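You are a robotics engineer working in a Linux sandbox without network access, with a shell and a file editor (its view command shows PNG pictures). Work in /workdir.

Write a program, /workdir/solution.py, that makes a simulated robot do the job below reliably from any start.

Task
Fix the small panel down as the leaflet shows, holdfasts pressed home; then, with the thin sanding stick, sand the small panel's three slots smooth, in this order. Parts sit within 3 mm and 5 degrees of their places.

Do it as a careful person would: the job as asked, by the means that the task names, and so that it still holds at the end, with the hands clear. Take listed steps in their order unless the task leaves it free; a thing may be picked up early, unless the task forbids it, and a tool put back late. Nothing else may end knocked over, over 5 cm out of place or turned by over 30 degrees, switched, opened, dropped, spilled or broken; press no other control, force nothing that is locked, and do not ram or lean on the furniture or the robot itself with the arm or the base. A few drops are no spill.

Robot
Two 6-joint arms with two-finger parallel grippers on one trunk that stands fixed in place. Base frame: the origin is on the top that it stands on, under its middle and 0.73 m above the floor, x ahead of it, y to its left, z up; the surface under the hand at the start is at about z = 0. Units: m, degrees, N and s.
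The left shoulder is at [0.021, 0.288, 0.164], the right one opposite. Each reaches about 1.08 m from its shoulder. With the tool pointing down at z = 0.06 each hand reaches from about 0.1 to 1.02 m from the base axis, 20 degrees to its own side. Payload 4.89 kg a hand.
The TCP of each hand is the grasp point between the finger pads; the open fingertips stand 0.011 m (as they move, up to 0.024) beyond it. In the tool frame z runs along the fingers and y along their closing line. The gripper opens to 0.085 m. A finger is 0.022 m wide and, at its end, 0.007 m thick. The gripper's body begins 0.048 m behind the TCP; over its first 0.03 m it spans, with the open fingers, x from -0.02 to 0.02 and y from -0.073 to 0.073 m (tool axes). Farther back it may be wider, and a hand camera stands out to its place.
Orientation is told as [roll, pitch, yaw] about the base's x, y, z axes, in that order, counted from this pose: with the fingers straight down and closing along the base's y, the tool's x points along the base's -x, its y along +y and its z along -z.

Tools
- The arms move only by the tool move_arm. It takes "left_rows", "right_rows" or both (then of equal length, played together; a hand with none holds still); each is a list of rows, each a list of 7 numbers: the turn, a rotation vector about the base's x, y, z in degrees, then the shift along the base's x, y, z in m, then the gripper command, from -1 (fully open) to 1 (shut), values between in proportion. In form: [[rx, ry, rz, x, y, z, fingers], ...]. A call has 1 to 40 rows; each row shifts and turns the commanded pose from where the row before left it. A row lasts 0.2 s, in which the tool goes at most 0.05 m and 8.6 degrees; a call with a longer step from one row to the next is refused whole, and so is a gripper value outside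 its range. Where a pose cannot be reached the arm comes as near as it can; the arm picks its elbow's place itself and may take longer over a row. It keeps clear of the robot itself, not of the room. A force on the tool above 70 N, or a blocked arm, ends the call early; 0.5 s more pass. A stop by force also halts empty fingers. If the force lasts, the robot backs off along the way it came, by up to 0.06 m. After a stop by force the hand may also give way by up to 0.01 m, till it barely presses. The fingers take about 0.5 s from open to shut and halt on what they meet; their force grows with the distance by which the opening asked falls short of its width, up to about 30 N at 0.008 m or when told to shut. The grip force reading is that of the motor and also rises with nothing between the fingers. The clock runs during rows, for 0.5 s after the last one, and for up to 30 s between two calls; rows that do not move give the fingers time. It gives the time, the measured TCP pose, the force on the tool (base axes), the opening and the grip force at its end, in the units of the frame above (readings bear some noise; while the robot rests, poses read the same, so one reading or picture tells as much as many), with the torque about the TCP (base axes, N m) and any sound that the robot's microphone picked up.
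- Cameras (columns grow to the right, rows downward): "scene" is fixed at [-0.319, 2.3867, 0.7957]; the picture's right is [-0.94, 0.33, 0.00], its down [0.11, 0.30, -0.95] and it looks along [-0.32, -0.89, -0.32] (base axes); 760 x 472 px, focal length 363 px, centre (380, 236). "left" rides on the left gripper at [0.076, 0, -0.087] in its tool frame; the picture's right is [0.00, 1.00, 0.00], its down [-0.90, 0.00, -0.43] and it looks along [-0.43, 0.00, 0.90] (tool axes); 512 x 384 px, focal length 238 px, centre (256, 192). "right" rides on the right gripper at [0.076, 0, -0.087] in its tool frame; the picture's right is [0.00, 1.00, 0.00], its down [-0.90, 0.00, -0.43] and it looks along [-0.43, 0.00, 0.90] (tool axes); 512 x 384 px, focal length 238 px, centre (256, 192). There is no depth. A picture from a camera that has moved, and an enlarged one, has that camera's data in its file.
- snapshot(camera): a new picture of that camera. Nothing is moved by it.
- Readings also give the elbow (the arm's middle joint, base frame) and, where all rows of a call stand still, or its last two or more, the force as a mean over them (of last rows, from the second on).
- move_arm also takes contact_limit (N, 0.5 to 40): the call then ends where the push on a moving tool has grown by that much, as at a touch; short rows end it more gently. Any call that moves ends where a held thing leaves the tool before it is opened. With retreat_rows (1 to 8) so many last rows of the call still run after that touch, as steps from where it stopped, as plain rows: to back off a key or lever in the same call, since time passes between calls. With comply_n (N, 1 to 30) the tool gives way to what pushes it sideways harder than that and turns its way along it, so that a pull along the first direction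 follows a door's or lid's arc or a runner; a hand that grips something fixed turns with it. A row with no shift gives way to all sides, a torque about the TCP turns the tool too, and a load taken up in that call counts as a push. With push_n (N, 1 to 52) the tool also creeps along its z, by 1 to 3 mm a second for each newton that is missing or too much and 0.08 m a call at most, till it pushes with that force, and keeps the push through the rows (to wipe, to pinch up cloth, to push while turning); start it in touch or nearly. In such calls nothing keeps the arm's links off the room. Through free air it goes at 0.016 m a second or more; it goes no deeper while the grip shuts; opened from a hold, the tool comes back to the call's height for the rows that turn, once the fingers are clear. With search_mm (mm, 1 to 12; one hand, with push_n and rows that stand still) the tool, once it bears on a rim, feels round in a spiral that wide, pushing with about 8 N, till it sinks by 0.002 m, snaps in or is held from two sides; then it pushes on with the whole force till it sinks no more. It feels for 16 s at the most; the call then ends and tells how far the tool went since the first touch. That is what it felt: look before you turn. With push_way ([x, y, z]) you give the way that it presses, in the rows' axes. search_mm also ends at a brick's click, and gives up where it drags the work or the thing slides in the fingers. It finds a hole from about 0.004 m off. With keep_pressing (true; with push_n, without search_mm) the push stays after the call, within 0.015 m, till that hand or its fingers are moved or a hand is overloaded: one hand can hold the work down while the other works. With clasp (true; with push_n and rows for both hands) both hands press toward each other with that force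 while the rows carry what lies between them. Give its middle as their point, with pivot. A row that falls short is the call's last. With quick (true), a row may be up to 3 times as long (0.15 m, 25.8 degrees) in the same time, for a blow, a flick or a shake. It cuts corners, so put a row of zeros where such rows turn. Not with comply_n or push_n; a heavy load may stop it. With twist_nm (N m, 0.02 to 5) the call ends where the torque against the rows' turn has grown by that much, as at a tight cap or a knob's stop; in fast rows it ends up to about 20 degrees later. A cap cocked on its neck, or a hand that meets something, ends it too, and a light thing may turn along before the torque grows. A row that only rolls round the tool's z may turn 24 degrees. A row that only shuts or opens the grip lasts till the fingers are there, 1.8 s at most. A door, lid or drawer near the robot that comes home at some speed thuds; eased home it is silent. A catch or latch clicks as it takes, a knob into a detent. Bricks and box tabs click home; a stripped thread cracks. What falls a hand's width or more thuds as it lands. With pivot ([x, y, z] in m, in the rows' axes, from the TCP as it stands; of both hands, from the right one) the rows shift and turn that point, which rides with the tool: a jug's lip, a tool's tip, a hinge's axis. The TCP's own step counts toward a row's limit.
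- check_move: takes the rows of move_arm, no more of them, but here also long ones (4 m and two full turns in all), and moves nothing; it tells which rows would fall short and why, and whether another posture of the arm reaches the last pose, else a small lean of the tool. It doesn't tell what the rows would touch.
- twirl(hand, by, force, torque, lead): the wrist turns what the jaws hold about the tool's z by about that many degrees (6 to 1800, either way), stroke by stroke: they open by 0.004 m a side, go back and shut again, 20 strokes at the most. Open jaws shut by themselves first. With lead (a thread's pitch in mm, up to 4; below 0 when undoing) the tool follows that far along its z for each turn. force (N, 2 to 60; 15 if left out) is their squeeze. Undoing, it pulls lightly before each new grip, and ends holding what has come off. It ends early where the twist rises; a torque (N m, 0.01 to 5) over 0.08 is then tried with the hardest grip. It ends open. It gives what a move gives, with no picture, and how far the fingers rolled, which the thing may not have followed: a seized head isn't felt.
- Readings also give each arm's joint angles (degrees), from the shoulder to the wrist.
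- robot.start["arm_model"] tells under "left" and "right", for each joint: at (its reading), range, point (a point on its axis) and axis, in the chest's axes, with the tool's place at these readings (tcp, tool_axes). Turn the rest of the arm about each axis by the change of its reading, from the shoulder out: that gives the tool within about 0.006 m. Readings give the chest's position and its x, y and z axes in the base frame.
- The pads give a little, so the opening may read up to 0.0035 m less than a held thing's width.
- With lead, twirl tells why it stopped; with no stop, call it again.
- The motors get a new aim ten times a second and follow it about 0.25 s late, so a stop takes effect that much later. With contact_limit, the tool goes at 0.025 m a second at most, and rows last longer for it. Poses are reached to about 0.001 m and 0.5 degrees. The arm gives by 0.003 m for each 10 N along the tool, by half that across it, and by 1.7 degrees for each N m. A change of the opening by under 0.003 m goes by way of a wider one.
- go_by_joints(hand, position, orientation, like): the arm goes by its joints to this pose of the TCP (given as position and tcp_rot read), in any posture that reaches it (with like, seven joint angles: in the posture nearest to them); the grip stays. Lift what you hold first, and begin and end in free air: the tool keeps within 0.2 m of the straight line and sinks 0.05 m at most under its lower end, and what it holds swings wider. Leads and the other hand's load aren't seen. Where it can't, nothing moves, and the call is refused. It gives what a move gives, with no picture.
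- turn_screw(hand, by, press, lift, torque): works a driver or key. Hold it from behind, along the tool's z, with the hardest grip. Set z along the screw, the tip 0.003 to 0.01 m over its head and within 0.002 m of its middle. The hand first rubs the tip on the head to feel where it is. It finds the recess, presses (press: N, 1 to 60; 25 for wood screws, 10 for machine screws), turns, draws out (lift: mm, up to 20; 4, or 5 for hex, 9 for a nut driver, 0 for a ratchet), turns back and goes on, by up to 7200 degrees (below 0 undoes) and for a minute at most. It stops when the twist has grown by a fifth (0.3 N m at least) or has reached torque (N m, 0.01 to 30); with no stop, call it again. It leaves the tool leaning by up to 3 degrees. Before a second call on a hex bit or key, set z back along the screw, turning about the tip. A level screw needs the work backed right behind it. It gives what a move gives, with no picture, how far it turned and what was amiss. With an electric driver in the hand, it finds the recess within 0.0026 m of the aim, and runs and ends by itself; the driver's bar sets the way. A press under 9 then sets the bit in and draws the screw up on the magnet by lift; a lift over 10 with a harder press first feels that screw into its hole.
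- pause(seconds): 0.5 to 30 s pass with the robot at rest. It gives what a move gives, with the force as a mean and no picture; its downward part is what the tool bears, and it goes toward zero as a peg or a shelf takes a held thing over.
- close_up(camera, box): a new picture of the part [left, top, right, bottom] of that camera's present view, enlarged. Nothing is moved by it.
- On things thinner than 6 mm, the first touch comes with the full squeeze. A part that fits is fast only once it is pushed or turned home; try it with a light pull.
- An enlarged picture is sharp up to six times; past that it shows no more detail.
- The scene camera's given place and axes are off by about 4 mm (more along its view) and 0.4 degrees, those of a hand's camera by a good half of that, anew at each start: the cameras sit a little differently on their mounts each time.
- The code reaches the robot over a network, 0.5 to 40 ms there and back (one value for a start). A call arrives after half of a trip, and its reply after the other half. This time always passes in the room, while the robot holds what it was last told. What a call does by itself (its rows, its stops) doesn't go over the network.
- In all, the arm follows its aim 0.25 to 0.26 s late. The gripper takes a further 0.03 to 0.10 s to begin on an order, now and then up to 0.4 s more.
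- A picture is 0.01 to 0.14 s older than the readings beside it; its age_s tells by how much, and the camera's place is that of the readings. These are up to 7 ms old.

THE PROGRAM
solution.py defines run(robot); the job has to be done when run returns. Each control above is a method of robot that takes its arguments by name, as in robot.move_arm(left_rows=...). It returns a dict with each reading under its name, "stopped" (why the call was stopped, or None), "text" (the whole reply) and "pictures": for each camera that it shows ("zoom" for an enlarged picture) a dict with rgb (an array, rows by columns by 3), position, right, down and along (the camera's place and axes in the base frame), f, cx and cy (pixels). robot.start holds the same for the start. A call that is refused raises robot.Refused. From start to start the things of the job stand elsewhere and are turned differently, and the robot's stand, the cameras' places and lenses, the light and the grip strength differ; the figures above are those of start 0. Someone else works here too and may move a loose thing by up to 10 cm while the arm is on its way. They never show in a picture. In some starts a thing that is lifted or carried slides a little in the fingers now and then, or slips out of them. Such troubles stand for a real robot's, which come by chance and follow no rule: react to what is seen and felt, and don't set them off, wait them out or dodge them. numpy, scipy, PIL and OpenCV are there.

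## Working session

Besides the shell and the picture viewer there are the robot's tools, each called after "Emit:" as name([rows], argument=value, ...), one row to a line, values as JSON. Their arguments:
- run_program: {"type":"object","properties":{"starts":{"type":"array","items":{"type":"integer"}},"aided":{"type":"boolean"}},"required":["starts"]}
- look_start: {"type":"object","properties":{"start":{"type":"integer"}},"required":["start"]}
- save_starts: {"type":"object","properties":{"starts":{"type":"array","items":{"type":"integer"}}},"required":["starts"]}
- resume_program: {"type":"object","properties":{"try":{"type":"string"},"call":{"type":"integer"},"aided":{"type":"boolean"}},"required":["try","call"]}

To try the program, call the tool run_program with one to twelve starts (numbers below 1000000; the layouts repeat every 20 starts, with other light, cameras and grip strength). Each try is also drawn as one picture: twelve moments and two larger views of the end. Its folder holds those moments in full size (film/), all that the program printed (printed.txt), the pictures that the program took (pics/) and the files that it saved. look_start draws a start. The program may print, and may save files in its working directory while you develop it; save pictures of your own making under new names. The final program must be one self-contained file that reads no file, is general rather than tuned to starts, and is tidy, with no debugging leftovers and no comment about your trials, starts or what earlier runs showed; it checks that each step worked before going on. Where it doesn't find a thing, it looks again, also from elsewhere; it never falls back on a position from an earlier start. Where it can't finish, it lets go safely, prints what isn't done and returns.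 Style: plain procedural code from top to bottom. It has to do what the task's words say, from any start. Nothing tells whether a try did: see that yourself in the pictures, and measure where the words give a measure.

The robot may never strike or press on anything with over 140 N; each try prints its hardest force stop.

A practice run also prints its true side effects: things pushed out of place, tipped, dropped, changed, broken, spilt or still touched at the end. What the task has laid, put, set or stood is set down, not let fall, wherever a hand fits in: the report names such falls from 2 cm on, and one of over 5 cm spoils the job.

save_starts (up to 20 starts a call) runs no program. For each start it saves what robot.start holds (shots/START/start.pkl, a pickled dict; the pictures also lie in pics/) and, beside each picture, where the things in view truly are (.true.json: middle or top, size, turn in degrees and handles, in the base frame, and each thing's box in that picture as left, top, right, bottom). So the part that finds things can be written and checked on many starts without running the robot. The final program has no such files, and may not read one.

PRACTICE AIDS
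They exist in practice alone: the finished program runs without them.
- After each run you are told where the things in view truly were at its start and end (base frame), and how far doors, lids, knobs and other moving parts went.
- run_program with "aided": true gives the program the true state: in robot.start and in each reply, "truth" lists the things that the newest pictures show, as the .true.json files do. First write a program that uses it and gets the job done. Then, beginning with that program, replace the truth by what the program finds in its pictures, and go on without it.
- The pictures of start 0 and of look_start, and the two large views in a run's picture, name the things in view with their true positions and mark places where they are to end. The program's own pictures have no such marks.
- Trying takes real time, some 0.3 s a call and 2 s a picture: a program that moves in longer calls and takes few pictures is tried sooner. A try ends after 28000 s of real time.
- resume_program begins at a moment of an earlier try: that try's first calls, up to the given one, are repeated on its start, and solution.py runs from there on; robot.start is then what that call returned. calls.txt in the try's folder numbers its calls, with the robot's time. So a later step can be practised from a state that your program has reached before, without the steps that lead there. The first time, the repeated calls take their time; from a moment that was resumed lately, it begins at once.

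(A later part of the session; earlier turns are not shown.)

```bash
cd /workdir && cat src/1_shapes.py src/2_arm.py
```

```text
"""Fix the small panel down on the base board as the leaflet shows, then sand its three slots.

Poses are 4 x 4 matrices in the base frame; lengths are in metres, angles in degrees.
"""
import itertools
from contextlib import suppress

import cv2
import numpy as np
from scipy.ndimage import gaussian_filter, gaussian_filter1d, map_coordinates, maximum_filter, uniform_filter1d
from scipy.optimize import least_squares
from scipy.spatial import ConvexHull
from scipy.spatial.transform import Rotation

HANDS = ("left", "right")
SIDE = {"left": 1, "right": -1}
OTHER = {"left": "right", "right": "left"}
S = {}  # what the program knows: robot, newest readings, camera mounts, things, loads


# ---------------------------------------------------------------- poses

def shift(x=0.0, y=0.0, z=0.0):
    pose = np.eye(4)
    pose[:3, 3] = x, y, z
    return pose


def turn(x=0.0, y=0.0, z=0.0):
    """Pose for a rotation vector in degrees."""
    pose = np.eye(4)
    pose[:3, :3] = Rotation.from_rotvec([x, y, z], degrees=True).as_matrix()
    return pose


def inverse(pose):
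    return np.linalg.inv(pose)


def apply(pose, points):
    return np.asarray(points, float) @ pose[:3, :3].T + pose[:3, 3]


def unit(vector):
    return np.asarray(vector, float) / np.linalg.norm(vector)


def heading(pose):
    return np.degrees(np.arctan2(pose[1, 0], pose[0, 0]))


def difference(a, b):
    """Rotation vector and shift, in base axes, that lead from pose a to pose b."""
    return Rotation.from_matrix(b[:3, :3] @ a[:3, :3].T).as_rotvec(degrees=True), b[:3, 3] - a[:3, 3]


def apart(a, b):
    """Distance and angle between two poses."""
    angle, way = difference(a, b)
    return np.linalg.norm(way), np.linalg.norm(angle)


DOWN = turn(y=180)  # fingers straight down, closing along y
GOLDEN_ANGLE = np.pi * (3 - np.sqrt(5))  # in radians; steps of it spread points evenly round a centre


# ---------------------------------------------------------------- shapes, as lists of convex parts

def box(xs, ys, zs):
    return np.array(list(itertools.product(xs, ys, zs)), float)


def rod(start, end, radius, end_radius=None):
    start, end = np.array(start, float), np.array(end, float)
    along = unit(end - start)
    across = unit(np.cross(along, [0, 1, 0]))
    angles = np.arange(16)[:, None] * np.pi / 8
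    ring = np.cos(angles) * across + np.sin(angles) * np.cross(along, across)
    return np.vstack([start + radius * ring, end + (end_radius or radius) * ring])


# The board's frame lies in its top, x pointing away from the robot. Blocks and panel have their
# origin in the middle of their underside; a holdfast and the stick at their lower tip.
BOARD_HEIGHT, BLOCK_HEIGHT, PANEL_HEIGHT, STAND_HEIGHT = 0.025, 0.05, 0.02, 0.05
PINS = [(x, y) for x in (-0.07, 0.03) for y in (-0.109, 0.109)]
SCREWS = [(x, y) for x in (-0.105, 0.105) for y in (-0.155, 0.155)]
HOLES = [(0.0818, -0.099), (0.0818, 0.099)]
WORK_X = -0.02
SLOTS, SLOT_HALF_WIDTH, SLOT_HALF_LENGTH = (-0.066, 0.0, 0.066), 0.011, 0.0425
SHANK_LENGTH, SHANK_RADIUS, PAD_HEIGHT = 0.123, 0.0065, 0.091
HOOK = np.array([(0, 0, 0.1135), (-0.016, 0, 0.115), (-0.031, 0, 0.1095), (-0.04, 0, 0.098)])
BALANCE = {"holdfast": 0.072, "stick": 0.108}  # they balance about this far from their tips
STICK_LENGTH, PAPER_LENGTH, PAPER_RADIUS = 0.2, 0.09, 0.0067
STAND_HOLES = [(-0.075, 0.012), (0.0, 0.012), (0.07, 0.012)]

PARTS = {
    "board": [box((-0.12, 0.12), (-0.17, 0.17), (-BOARD_HEIGHT, 0))]
             + [rod((x, y, 0), (x, y, 0.02), 0.006) for x, y in PINS],
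    "block": [box((-0.08, 0.08), (-0.028, 0.028), (0, BLOCK_HEIGHT)),
              np.vstack([box((-0.042, 0.042), (0.012, 0.028), (BLOCK_HEIGHT, 0.059)),
                         box((-0.039, 0.039), (0.0155, 0.0245), (0.064,))])],
    "panel": [box((s * 0.0425, s * 0.0805), (-0.135, 0.135), (0, PANEL_HEIGHT)) for s in (-1, 1)]
             + [box((s * 0.0495, s * 0.0735), (-0.159, 0.159), (0.005, 0.015)) for s in (-1, 1)]
             + [box((-0.0425, 0.0425), (y - 0.022, y + 0.022), (0, PANEL_HEIGHT))
                for y in (-0.099, -0.033, 0.033, 0.099)],
    "holdfast": [np.vstack([rod((0, 0, 0), (0, 0, 0.004), 0.0045, SHANK_RADIUS),
                            rod((0, 0, 0.12), (0, 0, SHANK_LENGTH), SHANK_RADIUS, 0.0045)]),
                 *[rod(start, end, 0.005) for start, end in zip(HOOK, HOOK[1:])],
                 box((-0.053, -0.029), (-0.01, 0.01), (PAD_HEIGHT, PAD_HEIGHT + 0.005))],
    "stick": [box((-0.009, 0.009), (-0.0075, 0.0075), (PAPER_LENGTH, STICK_LENGTH)),
              rod((0, 0, 0), (0, 0, PAPER_LENGTH), PAPER_RADIUS)],
    "stand": [box((-0.1, 0.1), (-0.045, 0.045), (0, STAND_HEIGHT))],
    "leaflet": [np.vstack([box((-0.0965, 0.0965), (-0.21, 0.21), (0,)), box((0.057,), (-0.21, 0.21), (0.265,))])],
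}
FACES = {kind: [np.unique(ConvexHull(part).equations.round(6), axis=0) for part in parts]
         for kind, parts in PARTS.items()}


def kind_of(name):
    return name.split()[0]


def depth_outside(kind, points):
    """How far points, in a thing's own frame, lie outside it."""
    return np.min([(points @ faces[:, :3].T + faces[:, 3]).max(-1) for faces in FACES[kind]], axis=0)


def skin(kind):
    """Points spread over a thing's surface, and some in its core."""
    corners = np.vstack(PARTS[kind])
    axes = [np.linspace(a, b, int((b - a) / 0.012) + 2) for a, b in zip(corners.min(0), corners.max(0))]
    grid = box(*axes)
    shanks = [np.linspace(part[:16].mean(0), part[-16:].mean(0), 12) for part in PARTS[kind] if len(part) >= 32]
    return np.vstack([corners, grid[abs(depth_outside(kind, grid)) < 0.002], [part.mean(0) for part in PARTS[kind]]] + shanks)


def top_face(pose):
    """The turn about a block's length, in quarters, that names its uppermost face: 0 if it stands upright."""
    return max((0, 90, 180, 270), key=lambda angle: (pose @ turn(x=angle))[2, 2])


SKIN = {kind: skin(kind) for kind in ("block", "panel", "holdfast", "stick")}


# ---------------------------------------------------------------- the robot's own shape

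OPEN = 0.085
WALL_X = 0.745
CAMERA_AT = np.array([0.076, 0.0, -0.087])


def fingertip(width):
    """How far the fingertips stand beyond the TCP at this opening."""
    return np.sqrt(0.0575 ** 2 - (width / 2 - 0.0055) ** 2) - 0.033


def chain(start, end, radius, count):
    return np.column_stack([np.linspace(start, end, count), np.full(count, radius)])


def balls_at(points):
    return np.column_stack([points, np.zeros(len(points))])


def gripper_balls(width):
    """Balls (x, y, z, radius) that fill the gripper, in the tool frame."""
    tip, half = fingertip(width), width / 2
    balls = [chain((0, 0, -0.115), (0, 0, -0.19), 0.04, 4), chain((0, -0.015, -0.071), (0, 0.015, -0.071), 0.023, 3),
             [[-0.042, 0, -0.102, 0.025], [0.081, 0, -0.098, 0.021], [0.052, 0, -0.115, 0.012]]]
    for s in (-1, 1):
        pad = s * (half + 0.004)
        balls += [chain((x, pad, tip - 0.004), (x, pad, tip - 0.034), 0.004, 6) for x in (-0.007, 0, 0.007)]
        balls += [chain((0, s * (half + 0.007), tip - 0.012), (0, s * (half + 0.007), tip - 0.034), 0.007, 3),
                  chain((0, s * (half + 0.016), tip - 0.05), (0, s * (0.046 + half / 4), -0.078), 0.017, 4),
                  chain((0, s * (half + 0.008), tip - 0.055), (0, s * 0.013, -0.078), 0.018, 3)]
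    return np.vstack(balls)


def arm_plane(hand, position, along):
    """Wrist centre, the arm's forward and inward directions and the axis of its second wrist joint."""
    wrist = position - 0.242 * along
    out = (wrist - S["shoulder"][hand])[:2]
    bearing = np.arctan2(out[1], out[0]) + SIDE[hand] * np.arcsin(0.134 / max(np.linalg.norm(out), 0.135))
    forward = np.array([np.cos(bearing), np.sin(bearing), 0])
    inward = SIDE[hand] * np.array([np.sin(bearing), -np.cos(bearing), 0])
    return wrist, forward, inward, SIDE[hand] * unit(np.cross(inward, along))


def wrist_roll(hand, pose):
    """The last joint's angle at this tool pose."""
    axis = arm_plane(hand, pose[:3, 3], pose[:3, 2])[3]
    return SIDE[hand] * np.degrees(np.arctan2(-axis @ pose[:3, 1], -axis @ pose[:3, 0]))


def pose_with_roll(hand, position, along, roll):
    axis = arm_plane(hand, position, along)[3]
    pose = shift(*position)
    pose[:3, :3] = np.column_stack([-axis, np.cross(axis, along), along])
    return pose @ turn(z=-SIDE[hand] * roll)


def arm_balls(hand, pose, width):
    """Balls that fill the hand and forearm, balls that fill the rest, and whether the joints allow the pose."""
    along, shoulder = pose[:3, 2], S["shoulder"][hand]
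    wrist, forward, inward, axis = arm_plane(hand, pose[:3, 3], along)
    second = wrist - 0.1 * axis
    first = second - 0.127 * inward
    out, up = (first - shoulder) @ forward, first[2] - shoulder[2]
    bend = np.arccos(np.clip((out ** 2 + up ** 2 - 0.425 ** 2 - 0.392 ** 2) / (2 * 0.425 * 0.392), -1, 1))
    lean = np.arctan2(out, up) - np.arctan2(0.392 * np.sin(bend), 0.425 + 0.392 * np.cos(bend))
    elbow = shoulder + 0.425 * (np.sin(lean) * forward + [0, 0, np.cos(lean)])
    nod = np.degrees(lean + bend + np.arctan2(axis[2], axis @ forward))
    allowed = (15 < np.degrees(bend) < 157 and -60 < nod < 265 and abs(along @ inward) < 0.94
               and abs(wrist_roll(hand, pose)) < 173 and np.linalg.norm((wrist - shoulder)[:2]) > 0.17)
    gripper = gripper_balls(width)
    gripper[:, :3] = apply(pose, gripper[:, :3])
    outer = np.vstack([gripper, chain(wrist + 0.03 * along, wrist - 0.03 * along, 0.044, 3),
                       chain(second - 0.025 * axis, wrist, 0.043, 5), chain(first - 0.02 * inward, second, 0.044, 6),
                       chain(first, elbow, 0.042, 12)])
    cap = [[*(shoulder + 0.19 * inward + 0.04 * (np.cos(a) * forward + [0, 0, np.sin(a)])), 0.026] for a in np.arange(10) * np.pi / 5]
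    inner = np.vstack([chain(shoulder * [1, 1, 0], shoulder, 0.07, 4), cap,
                       chain(shoulder, shoulder + 0.16 * inward, 0.064, 5),
                       chain(shoulder + 0.138 * inward, elbow + 0.138 * inward, 0.052, 11),
                       chain(elbow, elbow + 0.16 * inward, 0.06, 5)])
    return outer, inner, allowed


MAST = chain((0, 0, 0), (-0.04, 0, 0.9), 0.05, 20)


def gap(balls, others):
    return (np.linalg.norm(balls[:, None, :3] - others[:, :3], axis=2) - balls[:, 3:] - others[:, 3]).min()


def room_around(balls, ignore):
    """The least distance from these balls to the things on the bench and to the wall."""
    room = WALL_X - (balls[:, 0] + balls[:, 3]).max()
    for name, pose in S["things"].items():
        near = balls[np.linalg.norm(balls[:, :3] - pose[:3, 3], axis=1) < 0.45]
        if name not in ignore and len(near):
            room = min(room, (depth_outside(kind_of(name), apply(inverse(pose), near[:, :3])) - near[:, 3]).min())
    return room


def robot_balls(hand):
    return np.vstack(arm_balls(hand, tool_pose(hand), grip_width(hand))[:2])


def clearance(hand, pose, width, ignore=(), load=None, other=None):
    """The least distance that an arm and its load (name, pose in the hand) would keep from everything.
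    The places of fingers and load are known better than the arm's, so their distances count for more."""
    outer, inner, allowed = arm_balls(hand, pose, width)
    if not allowed:
        return -1.0
    other = robot_balls(OTHER[hand]) if other is None else other
    fingers, bulky = outer[outer[:, 3] < 0.01], outer[outer[:, 3] > 0.01]
    room = min(3 * room_around(fingers, ignore), room_around(bulky, ignore), (bulky[:, 2] - bulky[:, 3]).min(),
               0.006 + 8 * (fingers[:, 2] - fingers[:, 3]).min(),
               gap(bulky[:-6], inner) - 0.01, gap(bulky, MAST), gap(np.vstack([bulky, inner]), other) - 0.01)
    if load:
        points = balls_at(apply(pose @ load[1], SKIN[kind_of(load[0])]))
        room = min(room, 2 * room_around(points, ignore), 2 * points[:, 2].min(),
                   gap(points[::3], np.vstack([inner, MAST, other[other[:, 3] > 0.01]])) - 0.01)
    return room


# ---------------------------------------------------------------- moving

class Trouble(Exception):
    """A step did not go as it should."""


def call(control, **arguments):
    try:
        reply = getattr(S["robot"], control)(**arguments)
    except S["robot"].Refused as why:
        raise Trouble(f"the robot refused a call: {why}")
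    if "left_position" in reply:
        S["now"] = reply
    return reply


def tool_pose(hand):
    pose = shift(*S["now"][hand + "_position"])
    pose[:3, :3] = Rotation.from_euler("xyz", S["now"][hand + "_tcp_rot"], degrees=True).as_matrix()
    return pose @ DOWN


def load_pose(hand):
    return tool_pose(hand) @ S["load"][hand][1]


def grip_width(hand):
    return S["now"][hand + "_grip_width"]


def force(hand):
    return np.array(S["now"][hand + "_contact_force"])


def rows_through(hand, start, poses):
    fingers = 1 - S["opening"][hand] / (OPEN / 2)
    return [[*map(float, np.concatenate(difference(a, b))), fingers] for a, b in zip([start] + poses, poses)]


def play(hand, poses, rest=0, **options):
    """Takes the tool through these poses, one row each, then rests for some rows."""
    rows = rows_through(hand, tool_pose(hand), poses + poses[-1:] * rest)
    for first in range(0, len(rows), 40):
        reply = call("move_arm", **{hand + "_rows": rows[first:first + 40]}, **options)
        log("   ", hand, len(rows), options, tool_pose(hand)[:3, 3], "F", force(hand), "w", grip_width(hand), [line for line in reply["text"].split("\n") if not line.startswith(("clock", "left", "right", "chest"))] or "")
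        if reply["stopped"]:
            break
    return reply


def line(start, goal, step=0.02):
    """Poses along the straight way from start to goal."""
    angle, way = difference(start, goal)
    count = int(max(np.linalg.norm(way) / step, np.linalg.norm(angle) / 5)) + 1
    return [shift(*(start[:3, 3] + way * t)) @ turn(*(angle * t)) @ shift(*-start[:3, 3]) @ start
            for t in np.arange(1, count + 1) / count]


def sweep(hand, start, goal):
    """Poses along the straight way from start to goal, with the wrist turning within its range."""
    rolls = wrist_roll(hand, start), wrist_roll(hand, goal)
    count = int(max(np.divide(apart(start, goal), (0.035, 7.5)).max(), abs(rolls[0] - rolls[1]) / 7.5)) + 1
    while count < 200:
        poses = [pose_with_roll(hand, (1 - t) * start[:3, 3] + t * goal[:3, 3],
                                unit((1 - t) * start[:3, 2] + t * goal[:3, 2]), (1 - t) * rolls[0] + t * rolls[1])
                 for t in np.arange(1, count + 1) / count]
        excess = max(np.divide(apart(a, b), (0.035, 7.5)).max() for a, b in zip([start] + poses, poses))
        if excess <= 1:
            return poses
        count = int(count * excess) + 1
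    return None


def set_opening(hand, width):
    S["opening"][hand] = width
    play(hand, [tool_pose(hand)], rest=3)
    return grip_width(hand)


def settle(hand, goal, tolerance=0.0005):
    """A short straight move, corrected until the readings agree with the goal."""
    for _ in range(4):
        reply = play(hand, line(tool_pose(hand), goal), rest=2)
        if reply["stopped"] or np.less(apart(tool_pose(hand), goal), (tolerance, 0.25)).all():
            break
    return reply


def raised(pose, height):
    return shift(z=max(height - pose[2, 3], 0)) @ pose


def way_out(pose, is_free):
    """A pose close by that can be reached from this one, and from which the hand can rise."""
    for distance, rise, bearing in [(0, 0, 0), *itertools.product((0.04, 0.08, 0.13), (0.03, 0.005), (0, 1, -1, 2, -2, 4))]:
        out = shift(distance * np.cos(bearing * np.pi / 4), distance * np.sin(bearing * np.pi / 4), rise) @ pose
        if is_free(line(pose, out) + line(out, raised(out, 0.24), 0.03)):
            return out
    return pose


def routes(hand, start, goal, is_free):
    """Ways from start to goal, the low and direct ones first."""
    roll = (wrist_roll(hand, start) + wrist_roll(hand, goal)) / 2
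    middle = (start[1, 3] + goal[1, 3]) / 2
    first, last = way_out(start, is_free), way_out(goal, is_free)
    for via in (None, (0.34, middle), (0.42, middle), (0.38, start[1, 3]), (0.36, 0.3 * SIDE[hand]), (0.25, 0.0)):
        for height in (0, 0.1, 0.13, 0.16, 0.19, 0.22, 0.25, 0.28, 0.31, 0.35, 0.41):
            if 0 < height <= min(start[2, 3], goal[2, 3]):
                continue
            stops = [start, first, raised(first, height), raised(last, height), last, goal]
            if via:
                place = np.array([*via, max(height, (start[2, 3] + goal[2, 3]) / 2)])
                stops.insert(3, pose_with_roll(hand, place, np.array([0, 0, -1.0]), roll))
            legs = [sweep(hand, a, b) for a, b in zip(stops, stops[1:]) if not np.allclose(a, b)]
            if None not in legs:
                yield sum(legs, []) or [goal]


def within_reach(hand, poses):
    rows = rows_through(hand, tool_pose(hand), poses[::-(len(poses) // 40 + 1)][::-1])
    return hand + " hand would fall short" not in call("check_move", **{hand + "_rows": rows})


def travel(hand, goal):
    """Takes a hand to a pose by a way that keeps clear of everything."""
    start, other = tool_pose(hand), robot_balls(OTHER[hand])

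    def room(pose):
        return clearance(hand, pose, grip_width(hand), load=S["load"][hand], other=other)

    def is_free(poses):
        """Near the two ends, the way need not be roomier than they are."""
        return all(room(pose) > min([margin] + [there - 0.003 + growth * apart(pose, end)[0] for end, there in ends]) for pose in poses)

    ends = [(end, room(end)) for end in (start, goal)]
    for margin, growth in ((0.03, 0.25), (0.015, 0.1), (0.005, 0.03)):
        for poses in routes(hand, start, goal, is_free):
            if is_free(poses) and within_reach(hand, poses):
                log("travel", hand, goal[:3, 3], "margin", margin, "rows", len(poses), "top", max(p[2, 3] for p in poses), "ends", ends[0][1], ends[1][1])
                stopped = play(hand, poses, rest=2)["stopped"]
                if stopped or not np.less(apart(tool_pose(hand), goal), (0.012, 4)).all():
                    raise Trouble(f"the {hand} hand did not get through: {stopped or 'it fell short'}")
                return
    raise Trouble(f"the {hand} hand has no free way")
```

```bash
cd /workdir && cat src/3_vision.py
```

```text
# ---------------------------------------------------------------- pictures

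# For each kind: weights on log red, green and blue that make it stand out, and its usual contrast in them.
# Only differences within one picture are used, so exposure and colour cast drop out.
TINTS = {"board": ((0, 2, -1), 0.45), "block": ((1, -1.6, 0.6), 0.11), "panel": ((1, 0, -1), 0.4),
         "holdfast": ((-1.5, 0, 0.5), 0.55), "stick": ((1, 0, -1), 0.25), "stand": ((0.5, 0.5, 0), 0.5),
         "paper": ((1, -1.6, 0.6), 0.22), "wood": ((0.5, 0.5, 0), 0.7), "leaflet": ((0, 0, 1), 0.25)}
# Dark round marks on a thing: x, y, z, radius.
MARKS = {"board": [(x, y, 0.0005, 0.0041) for x, y in SCREWS] + [(x, y, 0, 0.0077) for x, y in HOLES],
         "stand": [(x, y, STAND_HEIGHT, 0.0085) for x, y in STAND_HOLES]}


def tint_of(kind, colours):
    weights, contrast = TINTS[kind]
    return colours @ np.float32(weights) / contrast


def camera_frame(hand, raw):
    """A picture's camera pose. Its place is taken from the tool's reading, which is the truer one."""
    pose = shift(*apply(tool_pose(hand), CAMERA_AT))
    pose[:3, :3] = Rotation.from_matrix(np.column_stack([raw["right"], raw["down"], raw["along"]])).as_matrix()
    return pose


def camera_pose(picture):
    return picture["given"] @ S["mount"][picture["hand"]]


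def project(picture, points, camera=None):
    local = apply(inverse(camera_pose(picture) if camera is None else camera), points)
    return local[..., :2] / np.maximum(local[..., 2:], 0.005) * picture["f"] + picture["centre"]


def sample(image, pixels):
    pixels = np.asarray(pixels, np.float32)
    return cv2.remap(image, pixels[..., 0], pixels[..., 1], cv2.INTER_LINEAR, borderValue=0)


def pixel_rays(picture):
    """Rays of unit depth through every fourth pixel, in the camera's frame."""
    height, width = picture["log"].shape[:2]
    pixels = np.dstack(np.meshgrid(np.arange(1.5, width, 4), np.arange(1.5, height, 4)))
    return np.dstack([(pixels - picture["centre"]) / picture["f"], np.ones(pixels.shape[:2])])


def prepare(hand, raw):
    """A picture's log colours and camera, and a mask of the pixels that the robot does not fill."""
    picture = {"hand": hand, "given": camera_frame(hand, raw), "f": raw["f"], "centre": np.array([raw["cx"], raw["cy"]]) - 0.5,
               "log": np.log(cv2.GaussianBlur(raw["rgb"].astype(np.float32), (0, 0), 0.6) + 8)}
    rays = pixel_rays(picture)
    rays /= np.linalg.norm(rays, axis=2, keepdims=True)
    balls = np.vstack([robot_balls(h) for h in HANDS] + [MAST])
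    centres = apply(inverse(camera_pose(picture)), balls[:, :3])
    tangents = (centres ** 2).sum(1) - (balls[:, 3] + 0.0015) ** 2
    ahead = (tangents > 0) & (centres[:, 2] > 0.015)
    free = ~(rays @ centres[ahead].T > np.sqrt(tangents[ahead])).any(2)
    picture["free"] = cv2.resize(free.astype(np.float32), raw["rgb"].shape[1::-1])
    return picture


def look(hand, points=None):
    """A picture from a hand's camera, enlarged to the given points if there are any."""
    if points is not None:
        lens = S["lens"][hand]
        pixels = project(lens, points, tool_pose(hand) @ lens["on tool"])
        low, high = np.clip([pixels.min(0), pixels.max(0)], 0, 2 * lens["centre"])
        size = np.array([4, 3]) * int(max(((high - low + 12) / [4, 3]).max(), 22))
        if size[0] < 1.7 * lens["centre"][0]:
            corner = np.clip((low + high - size) / 2, 0, 2 * lens["centre"] - size).astype(int)
            reply = call("close_up", camera=hand, box=[*map(int, corner), *map(int, corner + size)])
            return prepare(hand, reply["pictures"]["zoom"])
    return prepare(hand, call("snapshot", camera=hand)["pictures"][hand])


def corners(name, pose, margin=0.012):
    points = np.vstack(PARTS[kind_of(name)])
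    return apply(pose, box(*zip(points.min(0) - margin, points.max(0) + margin)))


# ---------------------------------------------------------------- fitting a shape to pictures

def outline(kind, pose, picture, spacing=6.0):
    """Points of a thing's outline in a picture (in its own frame) and the outward directions in the picture."""
    points, normals, hulls = [], [], []
    for part in PARTS[kind][:1 if kind == "board" else None]:
        pixels = project(picture, apply(pose, part))
        hull = cv2.convexHull(pixels.astype(np.float32), returnPoints=False)[:, 0]
        edges = pixels[np.roll(hull, -1)] - pixels[hull]
        lengths = np.linalg.norm(edges, axis=1)
        outward = edges[:, ::-1] * [1, -1] / np.maximum(lengths, 1e-9)[:, None]
        hulls.append((outward, (outward * pixels[hull]).sum(1)))
        ends = np.cumsum(lengths)
        places = np.linspace(0, ends[-1], int(min(ends[-1] / spacing, 250)) + 1, endpoint=False) + 0.5
        edge = np.searchsorted(ends, places) % len(hull)
        share = 1 - (ends[edge] - places)[:, None] / np.maximum(lengths[edge, None], 1e-9)
        points.append((1 - share) * part[hull[edge]] + share * part[np.roll(hull, -1)[edge]])
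        normals.append(outward[edge])
    points, normals = np.vstack(points), np.vstack(normals)
    beyond = project(picture, apply(pose, points)) + 3 * normals
    bare = np.all([(beyond @ outward.T - offsets).max(1) > 1 for outward, offsets in hulls], axis=0) & (kind != "stand")
    points, normals = [points[bare]], [normals[bare]]
    angles = np.arange(16) * np.pi / 8
    filled = kind == "stand" and not S["stick taken"]  # the stick stands in the first hole
    for x, y, z, radius in MARKS.get(kind, ())[filled:]:
        points.append(np.column_stack([x + radius * np.cos(angles), y + radius * np.sin(angles), np.full(16, z)]))
        pixels = project(picture, apply(pose, points[-1]))
        inward = (np.roll(pixels, 1, axis=0) - np.roll(pixels, -1, axis=0))[:, ::-1] * [-1, 1]
        normals.append(inward / np.linalg.norm(inward, axis=1, keepdims=True))
    return np.vstack(points), np.vstack(normals)


def first_hit(name, points, eye):
    """The share of the way from the eye to each point at which another thing is met; 1 where none is."""
    shares = np.ones(len(points))
    loads = [(S["load"][hand][0], load_pose(hand)) for hand in HANDS if S["load"][hand]]
    for other, pose in [*S["things"].items(), *loads]:
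        if other != name and kind_of(other) != "holdfast":
            for faces in FACES[kind_of(other)]:
                near, far = (apply(inverse(pose), p) @ faces[:, :3].T + faces[:, 3] + 0.002 for p in (eye, points))
                cut = near / (near - far + 1e-12)
                enters, leaves = np.where(far < near, cut, 0).max(1), np.where(far > near, cut, 1).min(1)
                shares = np.where(enters < leaves, np.minimum(shares, enters), shares)
    return shares


def hidden(name, points, eye):
    return first_hit(name, points, eye) < 0.99


def find_edges(name, pose, picture, reach):
    """Looks across the expected outline for the thing's edge. Gives the outline points that are in view,
    their directions, the edge pixels, whether each is a clear edge, and metres per pixel."""
    kind = kind_of(name)
    points, normals = outline(kind, pose, picture)
    world = apply(pose, points)
    pixels, scale = project(picture, world), apply(inverse(camera_pose(picture)), world)[:, 2] / picture["f"]
    if not len(points):
        return points, normals, pixels, np.zeros(0, bool), scale
    seen = (sample(picture["free"], pixels[:, None] + [[-4], [0], [4]] * normals[:, None]).min(1) > 0.99) & (scale > 0)
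    seen &= ~hidden(name, world, camera_pose(picture)[:3, 3])
    points, normals, pixels, scale = points[seen], normals[seen], pixels[seen], scale[seen]
    if not len(points):
        return points, normals, pixels, np.zeros(0, bool), scale
    span = np.clip(reach / scale, 2.0, 40.0)[:, None]
    steps = np.arange(-int(span.max()) - 4, int(span.max()) + 4.1, 0.5)
    across = pixels[:, None] + steps[:, None] * normals[:, None]
    colours = np.mean([sample(picture["log"], across + side * normals[:, None, ::-1] * [1, -1]) for side in (-1.2, 0, 1.2)], 0)
    outwards = -gaussian_filter1d(colours, 3.0, axis=1, order=1) * 8
    fall = tint_of(kind, outwards)
    if kind == "stick":  # its bare wood is paler than the panel, and stands out from the board only by its shadow
        wood = np.maximum(abs(fall), tint_of("wood", outwards))
        fall = np.where(points[:, 2:] < PAPER_LENGTH + 0.0005, tint_of("paper", outwards), wood)
    sharp = np.linalg.norm(gaussian_filter1d(np.exp(colours), 1.6, axis=1, order=1), axis=2)
    usable = (abs(steps) <= span) & (sample(picture["free"], across) > 0.99)
    merit = np.clip(fall, 0, 0.6) * sharp * usable
    peak = np.clip((merit * (1.3 - abs(steps) / span)).argmax(1), 1, len(steps) - 2)
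    rows = np.arange(len(points))
    before, top, after = (sharp[rows, peak + k] for k in (-1, 0, 1))
    offset = steps[peak] + np.clip(0.25 * (after - before) / np.maximum(2 * top - before - after, 1e-6), -0.5, 0.5)
    return points, normals, pixels + offset[:, None] * normals, (fall[rows, peak] > 0.25) & (merit[rows, peak] > 0), scale


def nudge(numbers):
    return shift(*numbers[3:6]) @ turn(*numbers[:3])


def fit(name, pose, pictures, give, reach=0.008, pivot=None, calibrate=False):
    """Moves a pose until the thing's outline lies on the edges in the pictures. give tells how freely it may
    turn about and shift along the axes of pivot. Returns the pose and the share of the outline that agrees."""
    pivot = shift(*corners(name, pose).mean(0)) if pivot is None else pivot
    start, mounts = inverse(pivot) @ pose, dict(S["mount"])
    give = np.concatenate([give] + [[0.5] * 3 + [0.004] * 3] * (2 * calibrate) + [[0.3]])  # last: blur, in pixels
    numbers = np.zeros(len(give))

    def misses(scaled):
        moved = pivot @ nudge(scaled * give) @ start
        errors = [scaled * 0.6]
        for picture, (points, normals, edges, clear, _) in zip(pictures, found):
            camera = picture["given"] @ mounts[picture["hand"]]
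            if calibrate:
                camera = camera @ nudge((scaled * give)[6 + 6 * HANDS.index(picture["hand"]):])
            miss = ((project(picture, apply(moved, points[clear]), camera) - edges[clear]) * normals[clear]).sum(1)
            miss += scaled[-1] * give[-1]
            errors.append(np.sign(miss) * np.sqrt(np.log1p((miss / softness) ** 2)) * softness)
        return np.concatenate(errors)

    for share, softness in ((1.0, 4.0), (0.6, 2.0), (0.3, 1.0), (0.15, 0.6)):
        found = [find_edges(name, pose, picture, reach * share) for picture in pictures]
        numbers = least_squares(misses, numbers, max_nfev=12).x
        pose = pivot @ nudge(numbers * give) @ start
        for k, hand in enumerate(HANDS[:2 * calibrate]):
            S["mount"][hand] = mounts[hand] @ nudge((numbers * give)[6 + 6 * k:])
    return pose, agreement(name, pose, pictures)


def agreement(name, pose, pictures):
    """The share of a thing's outline, as far as it is in view, that lies on clear edges.
    A holdfast's hook counts as much as its shank, and the stick's paper as much as its handle."""
    kind, good, places = kind_of(name), [], []
    shadow = {"holdfast": 0.0015, "stick": -0.0015}.get(kind, 0)  # shade makes dark things look wider, light ones narrower
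    for picture in pictures:
        points, normals, edges, clear, scale = find_edges(name, pose, picture, 0.0025 + abs(shadow))
        miss = ((edges - project(picture, apply(pose, points))) * normals).sum(1) * scale
        good.append(clear & (abs(miss - shadow / 2) < np.maximum(1.2 * scale, 0.001 + abs(shadow) / 2)))
        places.append(points)
    good, places = np.concatenate(good), np.vstack(places)
    telling = places[:, 0] < -0.01 if kind == "holdfast" else places[:, 2] < PAPER_LENGTH
    if kind in BALANCE and min(telling.sum(), (~telling).sum()) > 8:
        return np.sqrt(good[telling].mean() * good[~telling].sum() / ((~telling).sum() + 4))
    return good.sum() / (len(good) + 8)


def lip_outward(pose, pictures):
    """Of a block's two possible poses, the one whose lip lies on the sharper edges."""
    rim = np.vstack([np.linspace((-0.036, 0.012, 0.05), (0.036, 0.012, 0.05), 12),
                     np.linspace((-0.036, 0.0155, 0.064), (0.036, 0.0155, 0.064), 12)]
                    + [np.linspace((x, 0.014, 0.056), (x, 0.021, 0.056), 6) for x in (-0.042, 0.042)])
    choices, scores = (pose, pose @ turn(z=180)), np.zeros(2)
    for picture in pictures:
        sight = unit(camera_pose(picture)[:3, 3] - pose[:3, 3])
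        pixels = np.array([project(picture, apply(choice, rim)) for choice in choices])
        slopes = cv2.dilate(np.linalg.norm(np.gradient(picture["log"][..., 0]), axis=0), np.ones((3, 3)))
        seen = sample(picture["free"], pixels).min(0) > 0.99
        scores += (np.minimum(sample(slopes, pixels), 0.15) * seen).sum(1) * (1 - (sight @ pose[:3, 1]) ** 2) ** 12
    return choices[scores.argmax()]


ON_BENCH = (0.01, 0.01, 10, 0.02, 0.02, 0.00001)
ANY_WAY = (8, 8, 10, 0.02, 0.02, 0.008)


def upright(pose, within=3.0):
    return pose[2, 2] > np.cos(np.radians(within))


def freedom(kind, pose):
    """How a thing may differ from a pose: a thing that stands flat can only slide and turn."""
    if kind == "stick" and upright(pose):
        return 1, 1, 3, 0.003, 0.003, 0.0005
    return ON_BENCH if kind != "holdfast" and upright(pose, 0.5) else ANY_WAY


# ---------------------------------------------------------------- searching the bench

CELL = 0.003
MAP_X, MAP_Y, MAP_Z = np.arange(-0.09, 0.81, CELL), np.arange(-0.99, 0.75, CELL), np.arange(0.007, 0.23, 0.006)


def on_our_bench():
    return abs(MAP_Y - S["things"]["board"][1, 3]) < 0.64


def plan_view(kind, pictures, height):
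    """How the kind's tint stands out on a level plane, averaged over the pictures that see each place."""
    places = np.dstack([*np.meshgrid(MAP_X, MAP_Y, indexing="ij"), np.full((len(MAP_X), len(MAP_Y)), height)])
    total, count = np.zeros(places.shape[:2], np.float32), np.zeros(places.shape[:2], np.float32)
    for picture in pictures:
        pixels = project(picture, places)
        sight = places - camera_pose(picture)[:3, 3]
        weight = (sample(picture["free"], pixels) > 0.99) * (sight[..., 2] ** 2 / (sight ** 2).sum(2)) ** 6
        tint = tint_of(kind, picture["log"])
        tint -= np.median(tint[picture["free"] > 0.99])
        total += weight * sample(tint if kind == "stand" else np.maximum(tint, 0), pixels)
        count += weight
    return np.where(count > 0.003, total / np.maximum(count, 1e-6), np.nan).astype(np.float32)


def probes(kind):
    """Pairs of places just inside and just outside the outline of a thing that stands flat, seen from above."""
    if kind == "leaflet":
        return [((-0.087, y), (-0.106, y)) for y in np.linspace(-0.2, 0.2, 24)]
    above = {"hand": "left", "given": shift(z=10) @ turn(x=180) @ inverse(S["mount"]["left"]), "f": 1e4, "centre": np.zeros(2)}
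    points, normals = outline(kind, np.eye(4), above, 14 if kind == "block" else 30)
    inner = 0.005 if kind == "stand" else 0.006
    return [(point - inner * normal, point + 0.008 * normal) for point, normal in zip(points[:, :2], normals * [1, -1])]


def search_level(kind, pictures, level, height, headings, count):
    """The likeliest poses of a thing that stands flat at some level, with its outline at the given height."""
    view, margin = plan_view(kind, pictures, height), 75
    padded = np.pad(view, margin, constant_values=np.nan)
    best, best_heading = np.zeros(view.shape, np.float32), np.zeros(view.shape)
    pairs = np.array(probes(kind))
    for angle in headings:
        score = np.zeros(view.shape, np.float32)
        for pair in np.rint(pairs @ turn(z=angle)[:2, :2].T / CELL).astype(int) + margin:
            inside, outside = (padded[i:i + view.shape[0], j:j + view.shape[1]] for i, j in pair)
            score += np.fmax(np.minimum(inside - outside, 1), -0.1)
        best_heading[score > best] = angle
        best = np.maximum(best, score)
    if kind not in ("board", "leaflet"):
        best *= on_our_bench()
    poses = []
    for _ in range(14):
        i, j = np.unravel_index(best.argmax(), best.shape)
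        poses.append(shift(MAP_X[i], MAP_Y[j], level) @ turn(z=best_heading[i, j]))
        best[max(i - 8, 0):i + 9, max(j - 8, 0):j + 9] = 0
    return [pose for pose in poses if not taken(kind, pose, 0.018)][:count]


# Parts of things that look like streaks themselves: the slots and the leaflet's print.
STREAKY = {"panel": [box((-0.046, 0.046), (y - 0.014, y + 0.014), (PANEL_HEIGHT,)) for y in SLOTS], "leaflet": PARTS["leaflet"]}


def streak_volume(tint, pictures):
    """For a stack of level planes: how well the pictures agree that a thin streak of this tint passes through each place."""
    total, count = np.zeros((2, len(MAP_X), len(MAP_Y), len(MAP_Z)), np.float32)
    floor = np.dstack([*np.meshgrid(MAP_X, MAP_Y, indexing="ij"), np.zeros(total.shape[:2])])
    for picture in pictures:
        camera, size = camera_pose(picture), picture["free"].shape[::-1]
        width = 21 if tint == "wood" else 15
        streaks = np.minimum(cv2.morphologyEx(tint_of(tint, picture["log"]), cv2.MORPH_TOPHAT, np.ones((width, width))), 1)
        rays = pixel_rays(picture)
        depth = first_hit("", apply(camera, rays.reshape(-1, 3)), camera[:3, 3]).reshape(rays.shape[:2])
        depth = cv2.resize(depth.astype(np.float32), size) * (picture["free"] > 0.99)
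        for name, pose in S["things"].items():
            for part in STREAKY.get(kind_of(name), ()) if tint != "paper" or name != "panel" else ():
                cv2.fillConvexPoly(depth, cv2.convexHull(project(picture, apply(pose, part)).clip(-9999, 9999).astype(np.int32)), 0)
        local = apply(inverse(camera), floor).astype(np.float32)
        for level, height in enumerate(MAP_Z):
            places = local + np.float32(height * camera[2, :3])
            pixels = places[..., :2] * (picture["f"] / np.maximum(places[..., 2:], 0.05)) + np.float32(picture["centre"])
            seen = sample(depth, pixels) > np.maximum(places[..., 2], 0.05)
            total[..., level] += seen * sample(streaks, pixels)
            count[..., level] += seen
    return gaussian_filter(total / (count + 1.5), (0.7, 0.7, 0.5), mode="nearest") * on_our_bench()[:, None]


# The straight parts of the thin things: tint, and how far from the tip each begins and ends.
STREAKS = {"holdfast": [("holdfast", 0, SHANK_LENGTH)], "stick": [("paper", 0, PAPER_LENGTH), ("wood", PAPER_LENGTH, STICK_LENGTH)]}


def search_space(kind, pictures, tint, begins, ends):
    """The likeliest poses of a holdfast or the stick that may lie or lean in any way. First a straight part
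    is sought as a streak, then which end is which and where the hook points."""
    length = ends - begins
    volume = streak_volume(tint, pictures)
    corner, cell = np.array([MAP_X[0], MAP_Y[0], MAP_Z[0]]), np.array([CELL, CELL, MAP_Z[1] - MAP_Z[0]])

    def strength(points):
        values = map_coordinates(volume, np.moveaxis((points - corner) / cell, -1, 0), order=1, mode="nearest")
        return values * (points[..., 2] < MAP_Z[-1]) - (points[..., 2] < 0)

    peaks = np.argwhere((volume == maximum_filter(volume, 5)) & (volume > 0.1))
    peaks = peaks[np.argsort(-volume[tuple(peaks.T)])] * cell + corner
    for name, pose in S["things"].items():
        peaks = peaks[depth_outside(kind_of(name), apply(inverse(pose), peaks)) > 0.002]
    rises, bearings = np.linspace(0, 1, 900), np.arange(900) * GOLDEN_ANGLE
    ways = np.column_stack([np.sqrt(1 - rises ** 2) * np.cos(bearings), np.sqrt(1 - rises ** 2) * np.sin(bearings), rises])
    steps, streaks = np.linspace(-length, length, 41), []
    for peak in peaks[:250]:
        scores = uniform_filter1d(strength(peak + steps[:, None, None] * ways), 21, axis=0)[10:31]
        step, way = np.unravel_index(scores.argmax(), scores.shape)
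        streaks.append((scores.max(), peak + steps[step + 10] * ways[way], ways[way]))
    poses, tried = [], []
    for _, middle, way in sorted(streaks, key=lambda streak: -streak[0]):
        if len(poses) < 14 and all(np.linalg.norm(middle - there) > 0.02 or abs(way @ along) < 0.96 for there, along in tried):
            tried.append((middle, way))
            for along in (way, -way):
                pose = shift(*middle - along * (begins + ends) / 2) @ turn(z=np.degrees(np.arctan2(along[1], along[0]))) @ turn(y=np.degrees(np.arccos(along[2])))
                rolls = [pose @ turn(z=angle) for angle in (range(0, 360, 10) if kind == "holdfast" else [90])]
                pose = max(rolls, key=lambda rolled: strength(apply(rolled, HOOK)).sum())
                poses += [pose] if supported(kind, pose, 0.025) and not taken(kind, pose, 0.015) else []
    return poses


# For each kind: how many there may be, the least agreement, and the ways in which it stands flat, the usual
# one first: height of its origin, height of its outline and headings.
SOUGHT = {"board": (1, 0.5, [(BOARD_HEIGHT, BOARD_HEIGHT, range(-30, 31, 3))]),
          "leaflet": (2, 0.45, [(0, 0, range(-30, 31, 3))]),
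          "stand": (1, 0.5, [(0, STAND_HEIGHT, range(0, 360, 4))]),
          "panel": (1, 0.55, [(z, z + PANEL_HEIGHT, range(0, 180, 3)) for z in (0, 0.03, 0.075)]),
          "block": (2, 0.5, [(z, z + BLOCK_HEIGHT, range(0, 180, 5)) for z in (0, 0.025, 0.04)]),
          "holdfast": (2, 0.68, []), "stick": (1, 0.55, [])}
LOOSE_KINDS = ("stand", "panel", "block", "holdfast", "stick")


def stick_home(stand):
    return stand @ shift(*STAND_HOLES[0], 0.008) @ turn(z=90)


# How the thin things lie on the bare bench: height of their axis, and their turn about it.
LYING = {"holdfast": [(SHANK_RADIUS, 83), (SHANK_RADIUS, -83)], "stick": [(0.0075, 90), (0.009, 0)]}


def lying_flat(kind, pose):
    """The poses in which a thin thing may lie on the bare bench, as far as they are close to this one."""
    along = shift(*apply(pose, (0, 0, BALANCE[kind]))[:2]) @ turn(z=heading(pose @ turn(y=-90))) @ turn(y=90) @ shift(z=-BALANCE[kind])
    flats = [shift(z=height) @ along @ turn(z=angle) for height, angle in LYING[kind]]
    return [flat for flat in flats if abs(apply(pose, [(0, 0, 0), (0, 0, 0.12)])[:, 2] - flat[2, 3]).max() < 0.02
            and (kind == "stick" or apart(pose, flat)[1] < 18)]


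def toppled(pose):
    """The poses in which a block would lie on a side or on its lip at the same place."""
    middle = shift(*apply(pose, (0, 0, BLOCK_HEIGHT / 2))) @ turn(z=heading(pose))
    return [middle @ turn(z=flip) @ turn(x=roll) @ shift(z=-BLOCK_HEIGHT / 2) for roll in (90, -90, 165) for flip in (0, 180)]


def refit(name, guess, pictures):
    """Fits a thing to pictures. It is taken to lie flat unless a tilt agrees clearly better."""
    kind = kind_of(name)
    pose, share = fit(name, guess, pictures, freedom(kind, guess), pivot=guess if kind == "stick" and upright(guess) else None)
    if kind in LYING:
        for flat, flat_share in sorted((fit(name, flat, pictures, ON_BENCH) for flat in lying_flat(kind, guess) or lying_flat(kind, pose)),
                                       key=lambda result: -result[1]):
            if flat_share > share - 0.12 and not taken(kind, flat, 0.003, name):
                return flat, flat_share
    if kind in ("block", "panel") and 0.15 < share < 0.75:
        guesses = [pose] + (toppled(pose) if kind == "block" and len(pictures) > 2 else [])
        tilted, tilted_share = max((fit(name, fit(name, guess, pictures, ANY_WAY, 0.016)[0], pictures, ANY_WAY) for guess in guesses),
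                                   key=lambda result: result[1])
        if tilted_share > share + 0.1:
            return tilted, tilted_share
    return pose, share


def supported(kind, pose, slack):
    """Whether a thing lies on the bench or leans on a known thing, rather than hanging in the air."""
    points = apply(pose, SKIN[kind])
    return points[:, 2].min() > -slack and (points[:, 2].max() < 0.02 + slack or room_around(balls_at(points), ()) < slack)


def overlap(kind, pose, other_kind, other_pose):
    """How deep a thing would stand inside another."""
    points = SKIN[kind] if kind in SKIN else np.vstack([PARTS[kind][0], PARTS[kind][0].mean(0)])
    return -depth_outside(other_kind, apply(inverse(other_pose) @ pose, points)).min()


def taken(kind, pose, depth, ignore=None):
    """Whether a known thing fills this place. Pins, holdfasts and the stick may stand in holes."""
    drilled = {"block": "board", "holdfast": "board", "stick": "stand"}.get(kind) if upright(pose, 10) else None
    return any(overlap(kind, pose, kind_of(name), there) > depth for name, there in S["things"].items()
               if name not in (drilled, ignore))


def guesses(kind, pictures):
    """Batches of poses in which a thing may be, the likeliest first."""
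    if kind == "stick" and "stand" in S["things"]:
        yield [stick_home(S["things"]["stand"])]
    for way in SOUGHT[kind][2]:
        yield search_level(kind, pictures, *way, 8 if kind == "leaflet" else 4)
    for streak in STREAKS.get(kind, ()):
        yield search_space(kind, pictures, *streak)
    if kind == "holdfast":
        yield [seat @ turn(z=angle) for seat in free_seats(kind) for angle in range(0, 360, 20)]


def find(kind, pictures):
    """Seeks the things of a kind that aren't known yet. Tells whether all are known then."""
    wanted, least, _ = SOUGHT[kind]
    missing = [name for name in [kind, kind + " 2"][:wanted] if name not in S["things"]]
    for batch in guesses(kind, pictures) if missing else ():
        results = [refit(missing[0], pose, pictures) for pose in batch]
        if kind == "stand" and not S["stick taken"]:
            results = [(pose, np.sqrt(share * refit("stick", stick_home(pose), pictures)[1])) for pose, share in results]
        for pose, share in sorted(results, key=lambda result: -result[1]):
            log("  guess", kind, round(share, 2), taken(kind, pose, 0.004), corners(kind, pose).mean(0))
            if missing and share > least and not taken(kind, pose, 0.004) and (kind not in LYING or supported(kind, pose, 0.01)):
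                S["things"][missing.pop(0)] = lip_outward(pose, pictures) if kind == "block" and not top_face(pose) else pose
        if not missing:
            break
    return not missing
```

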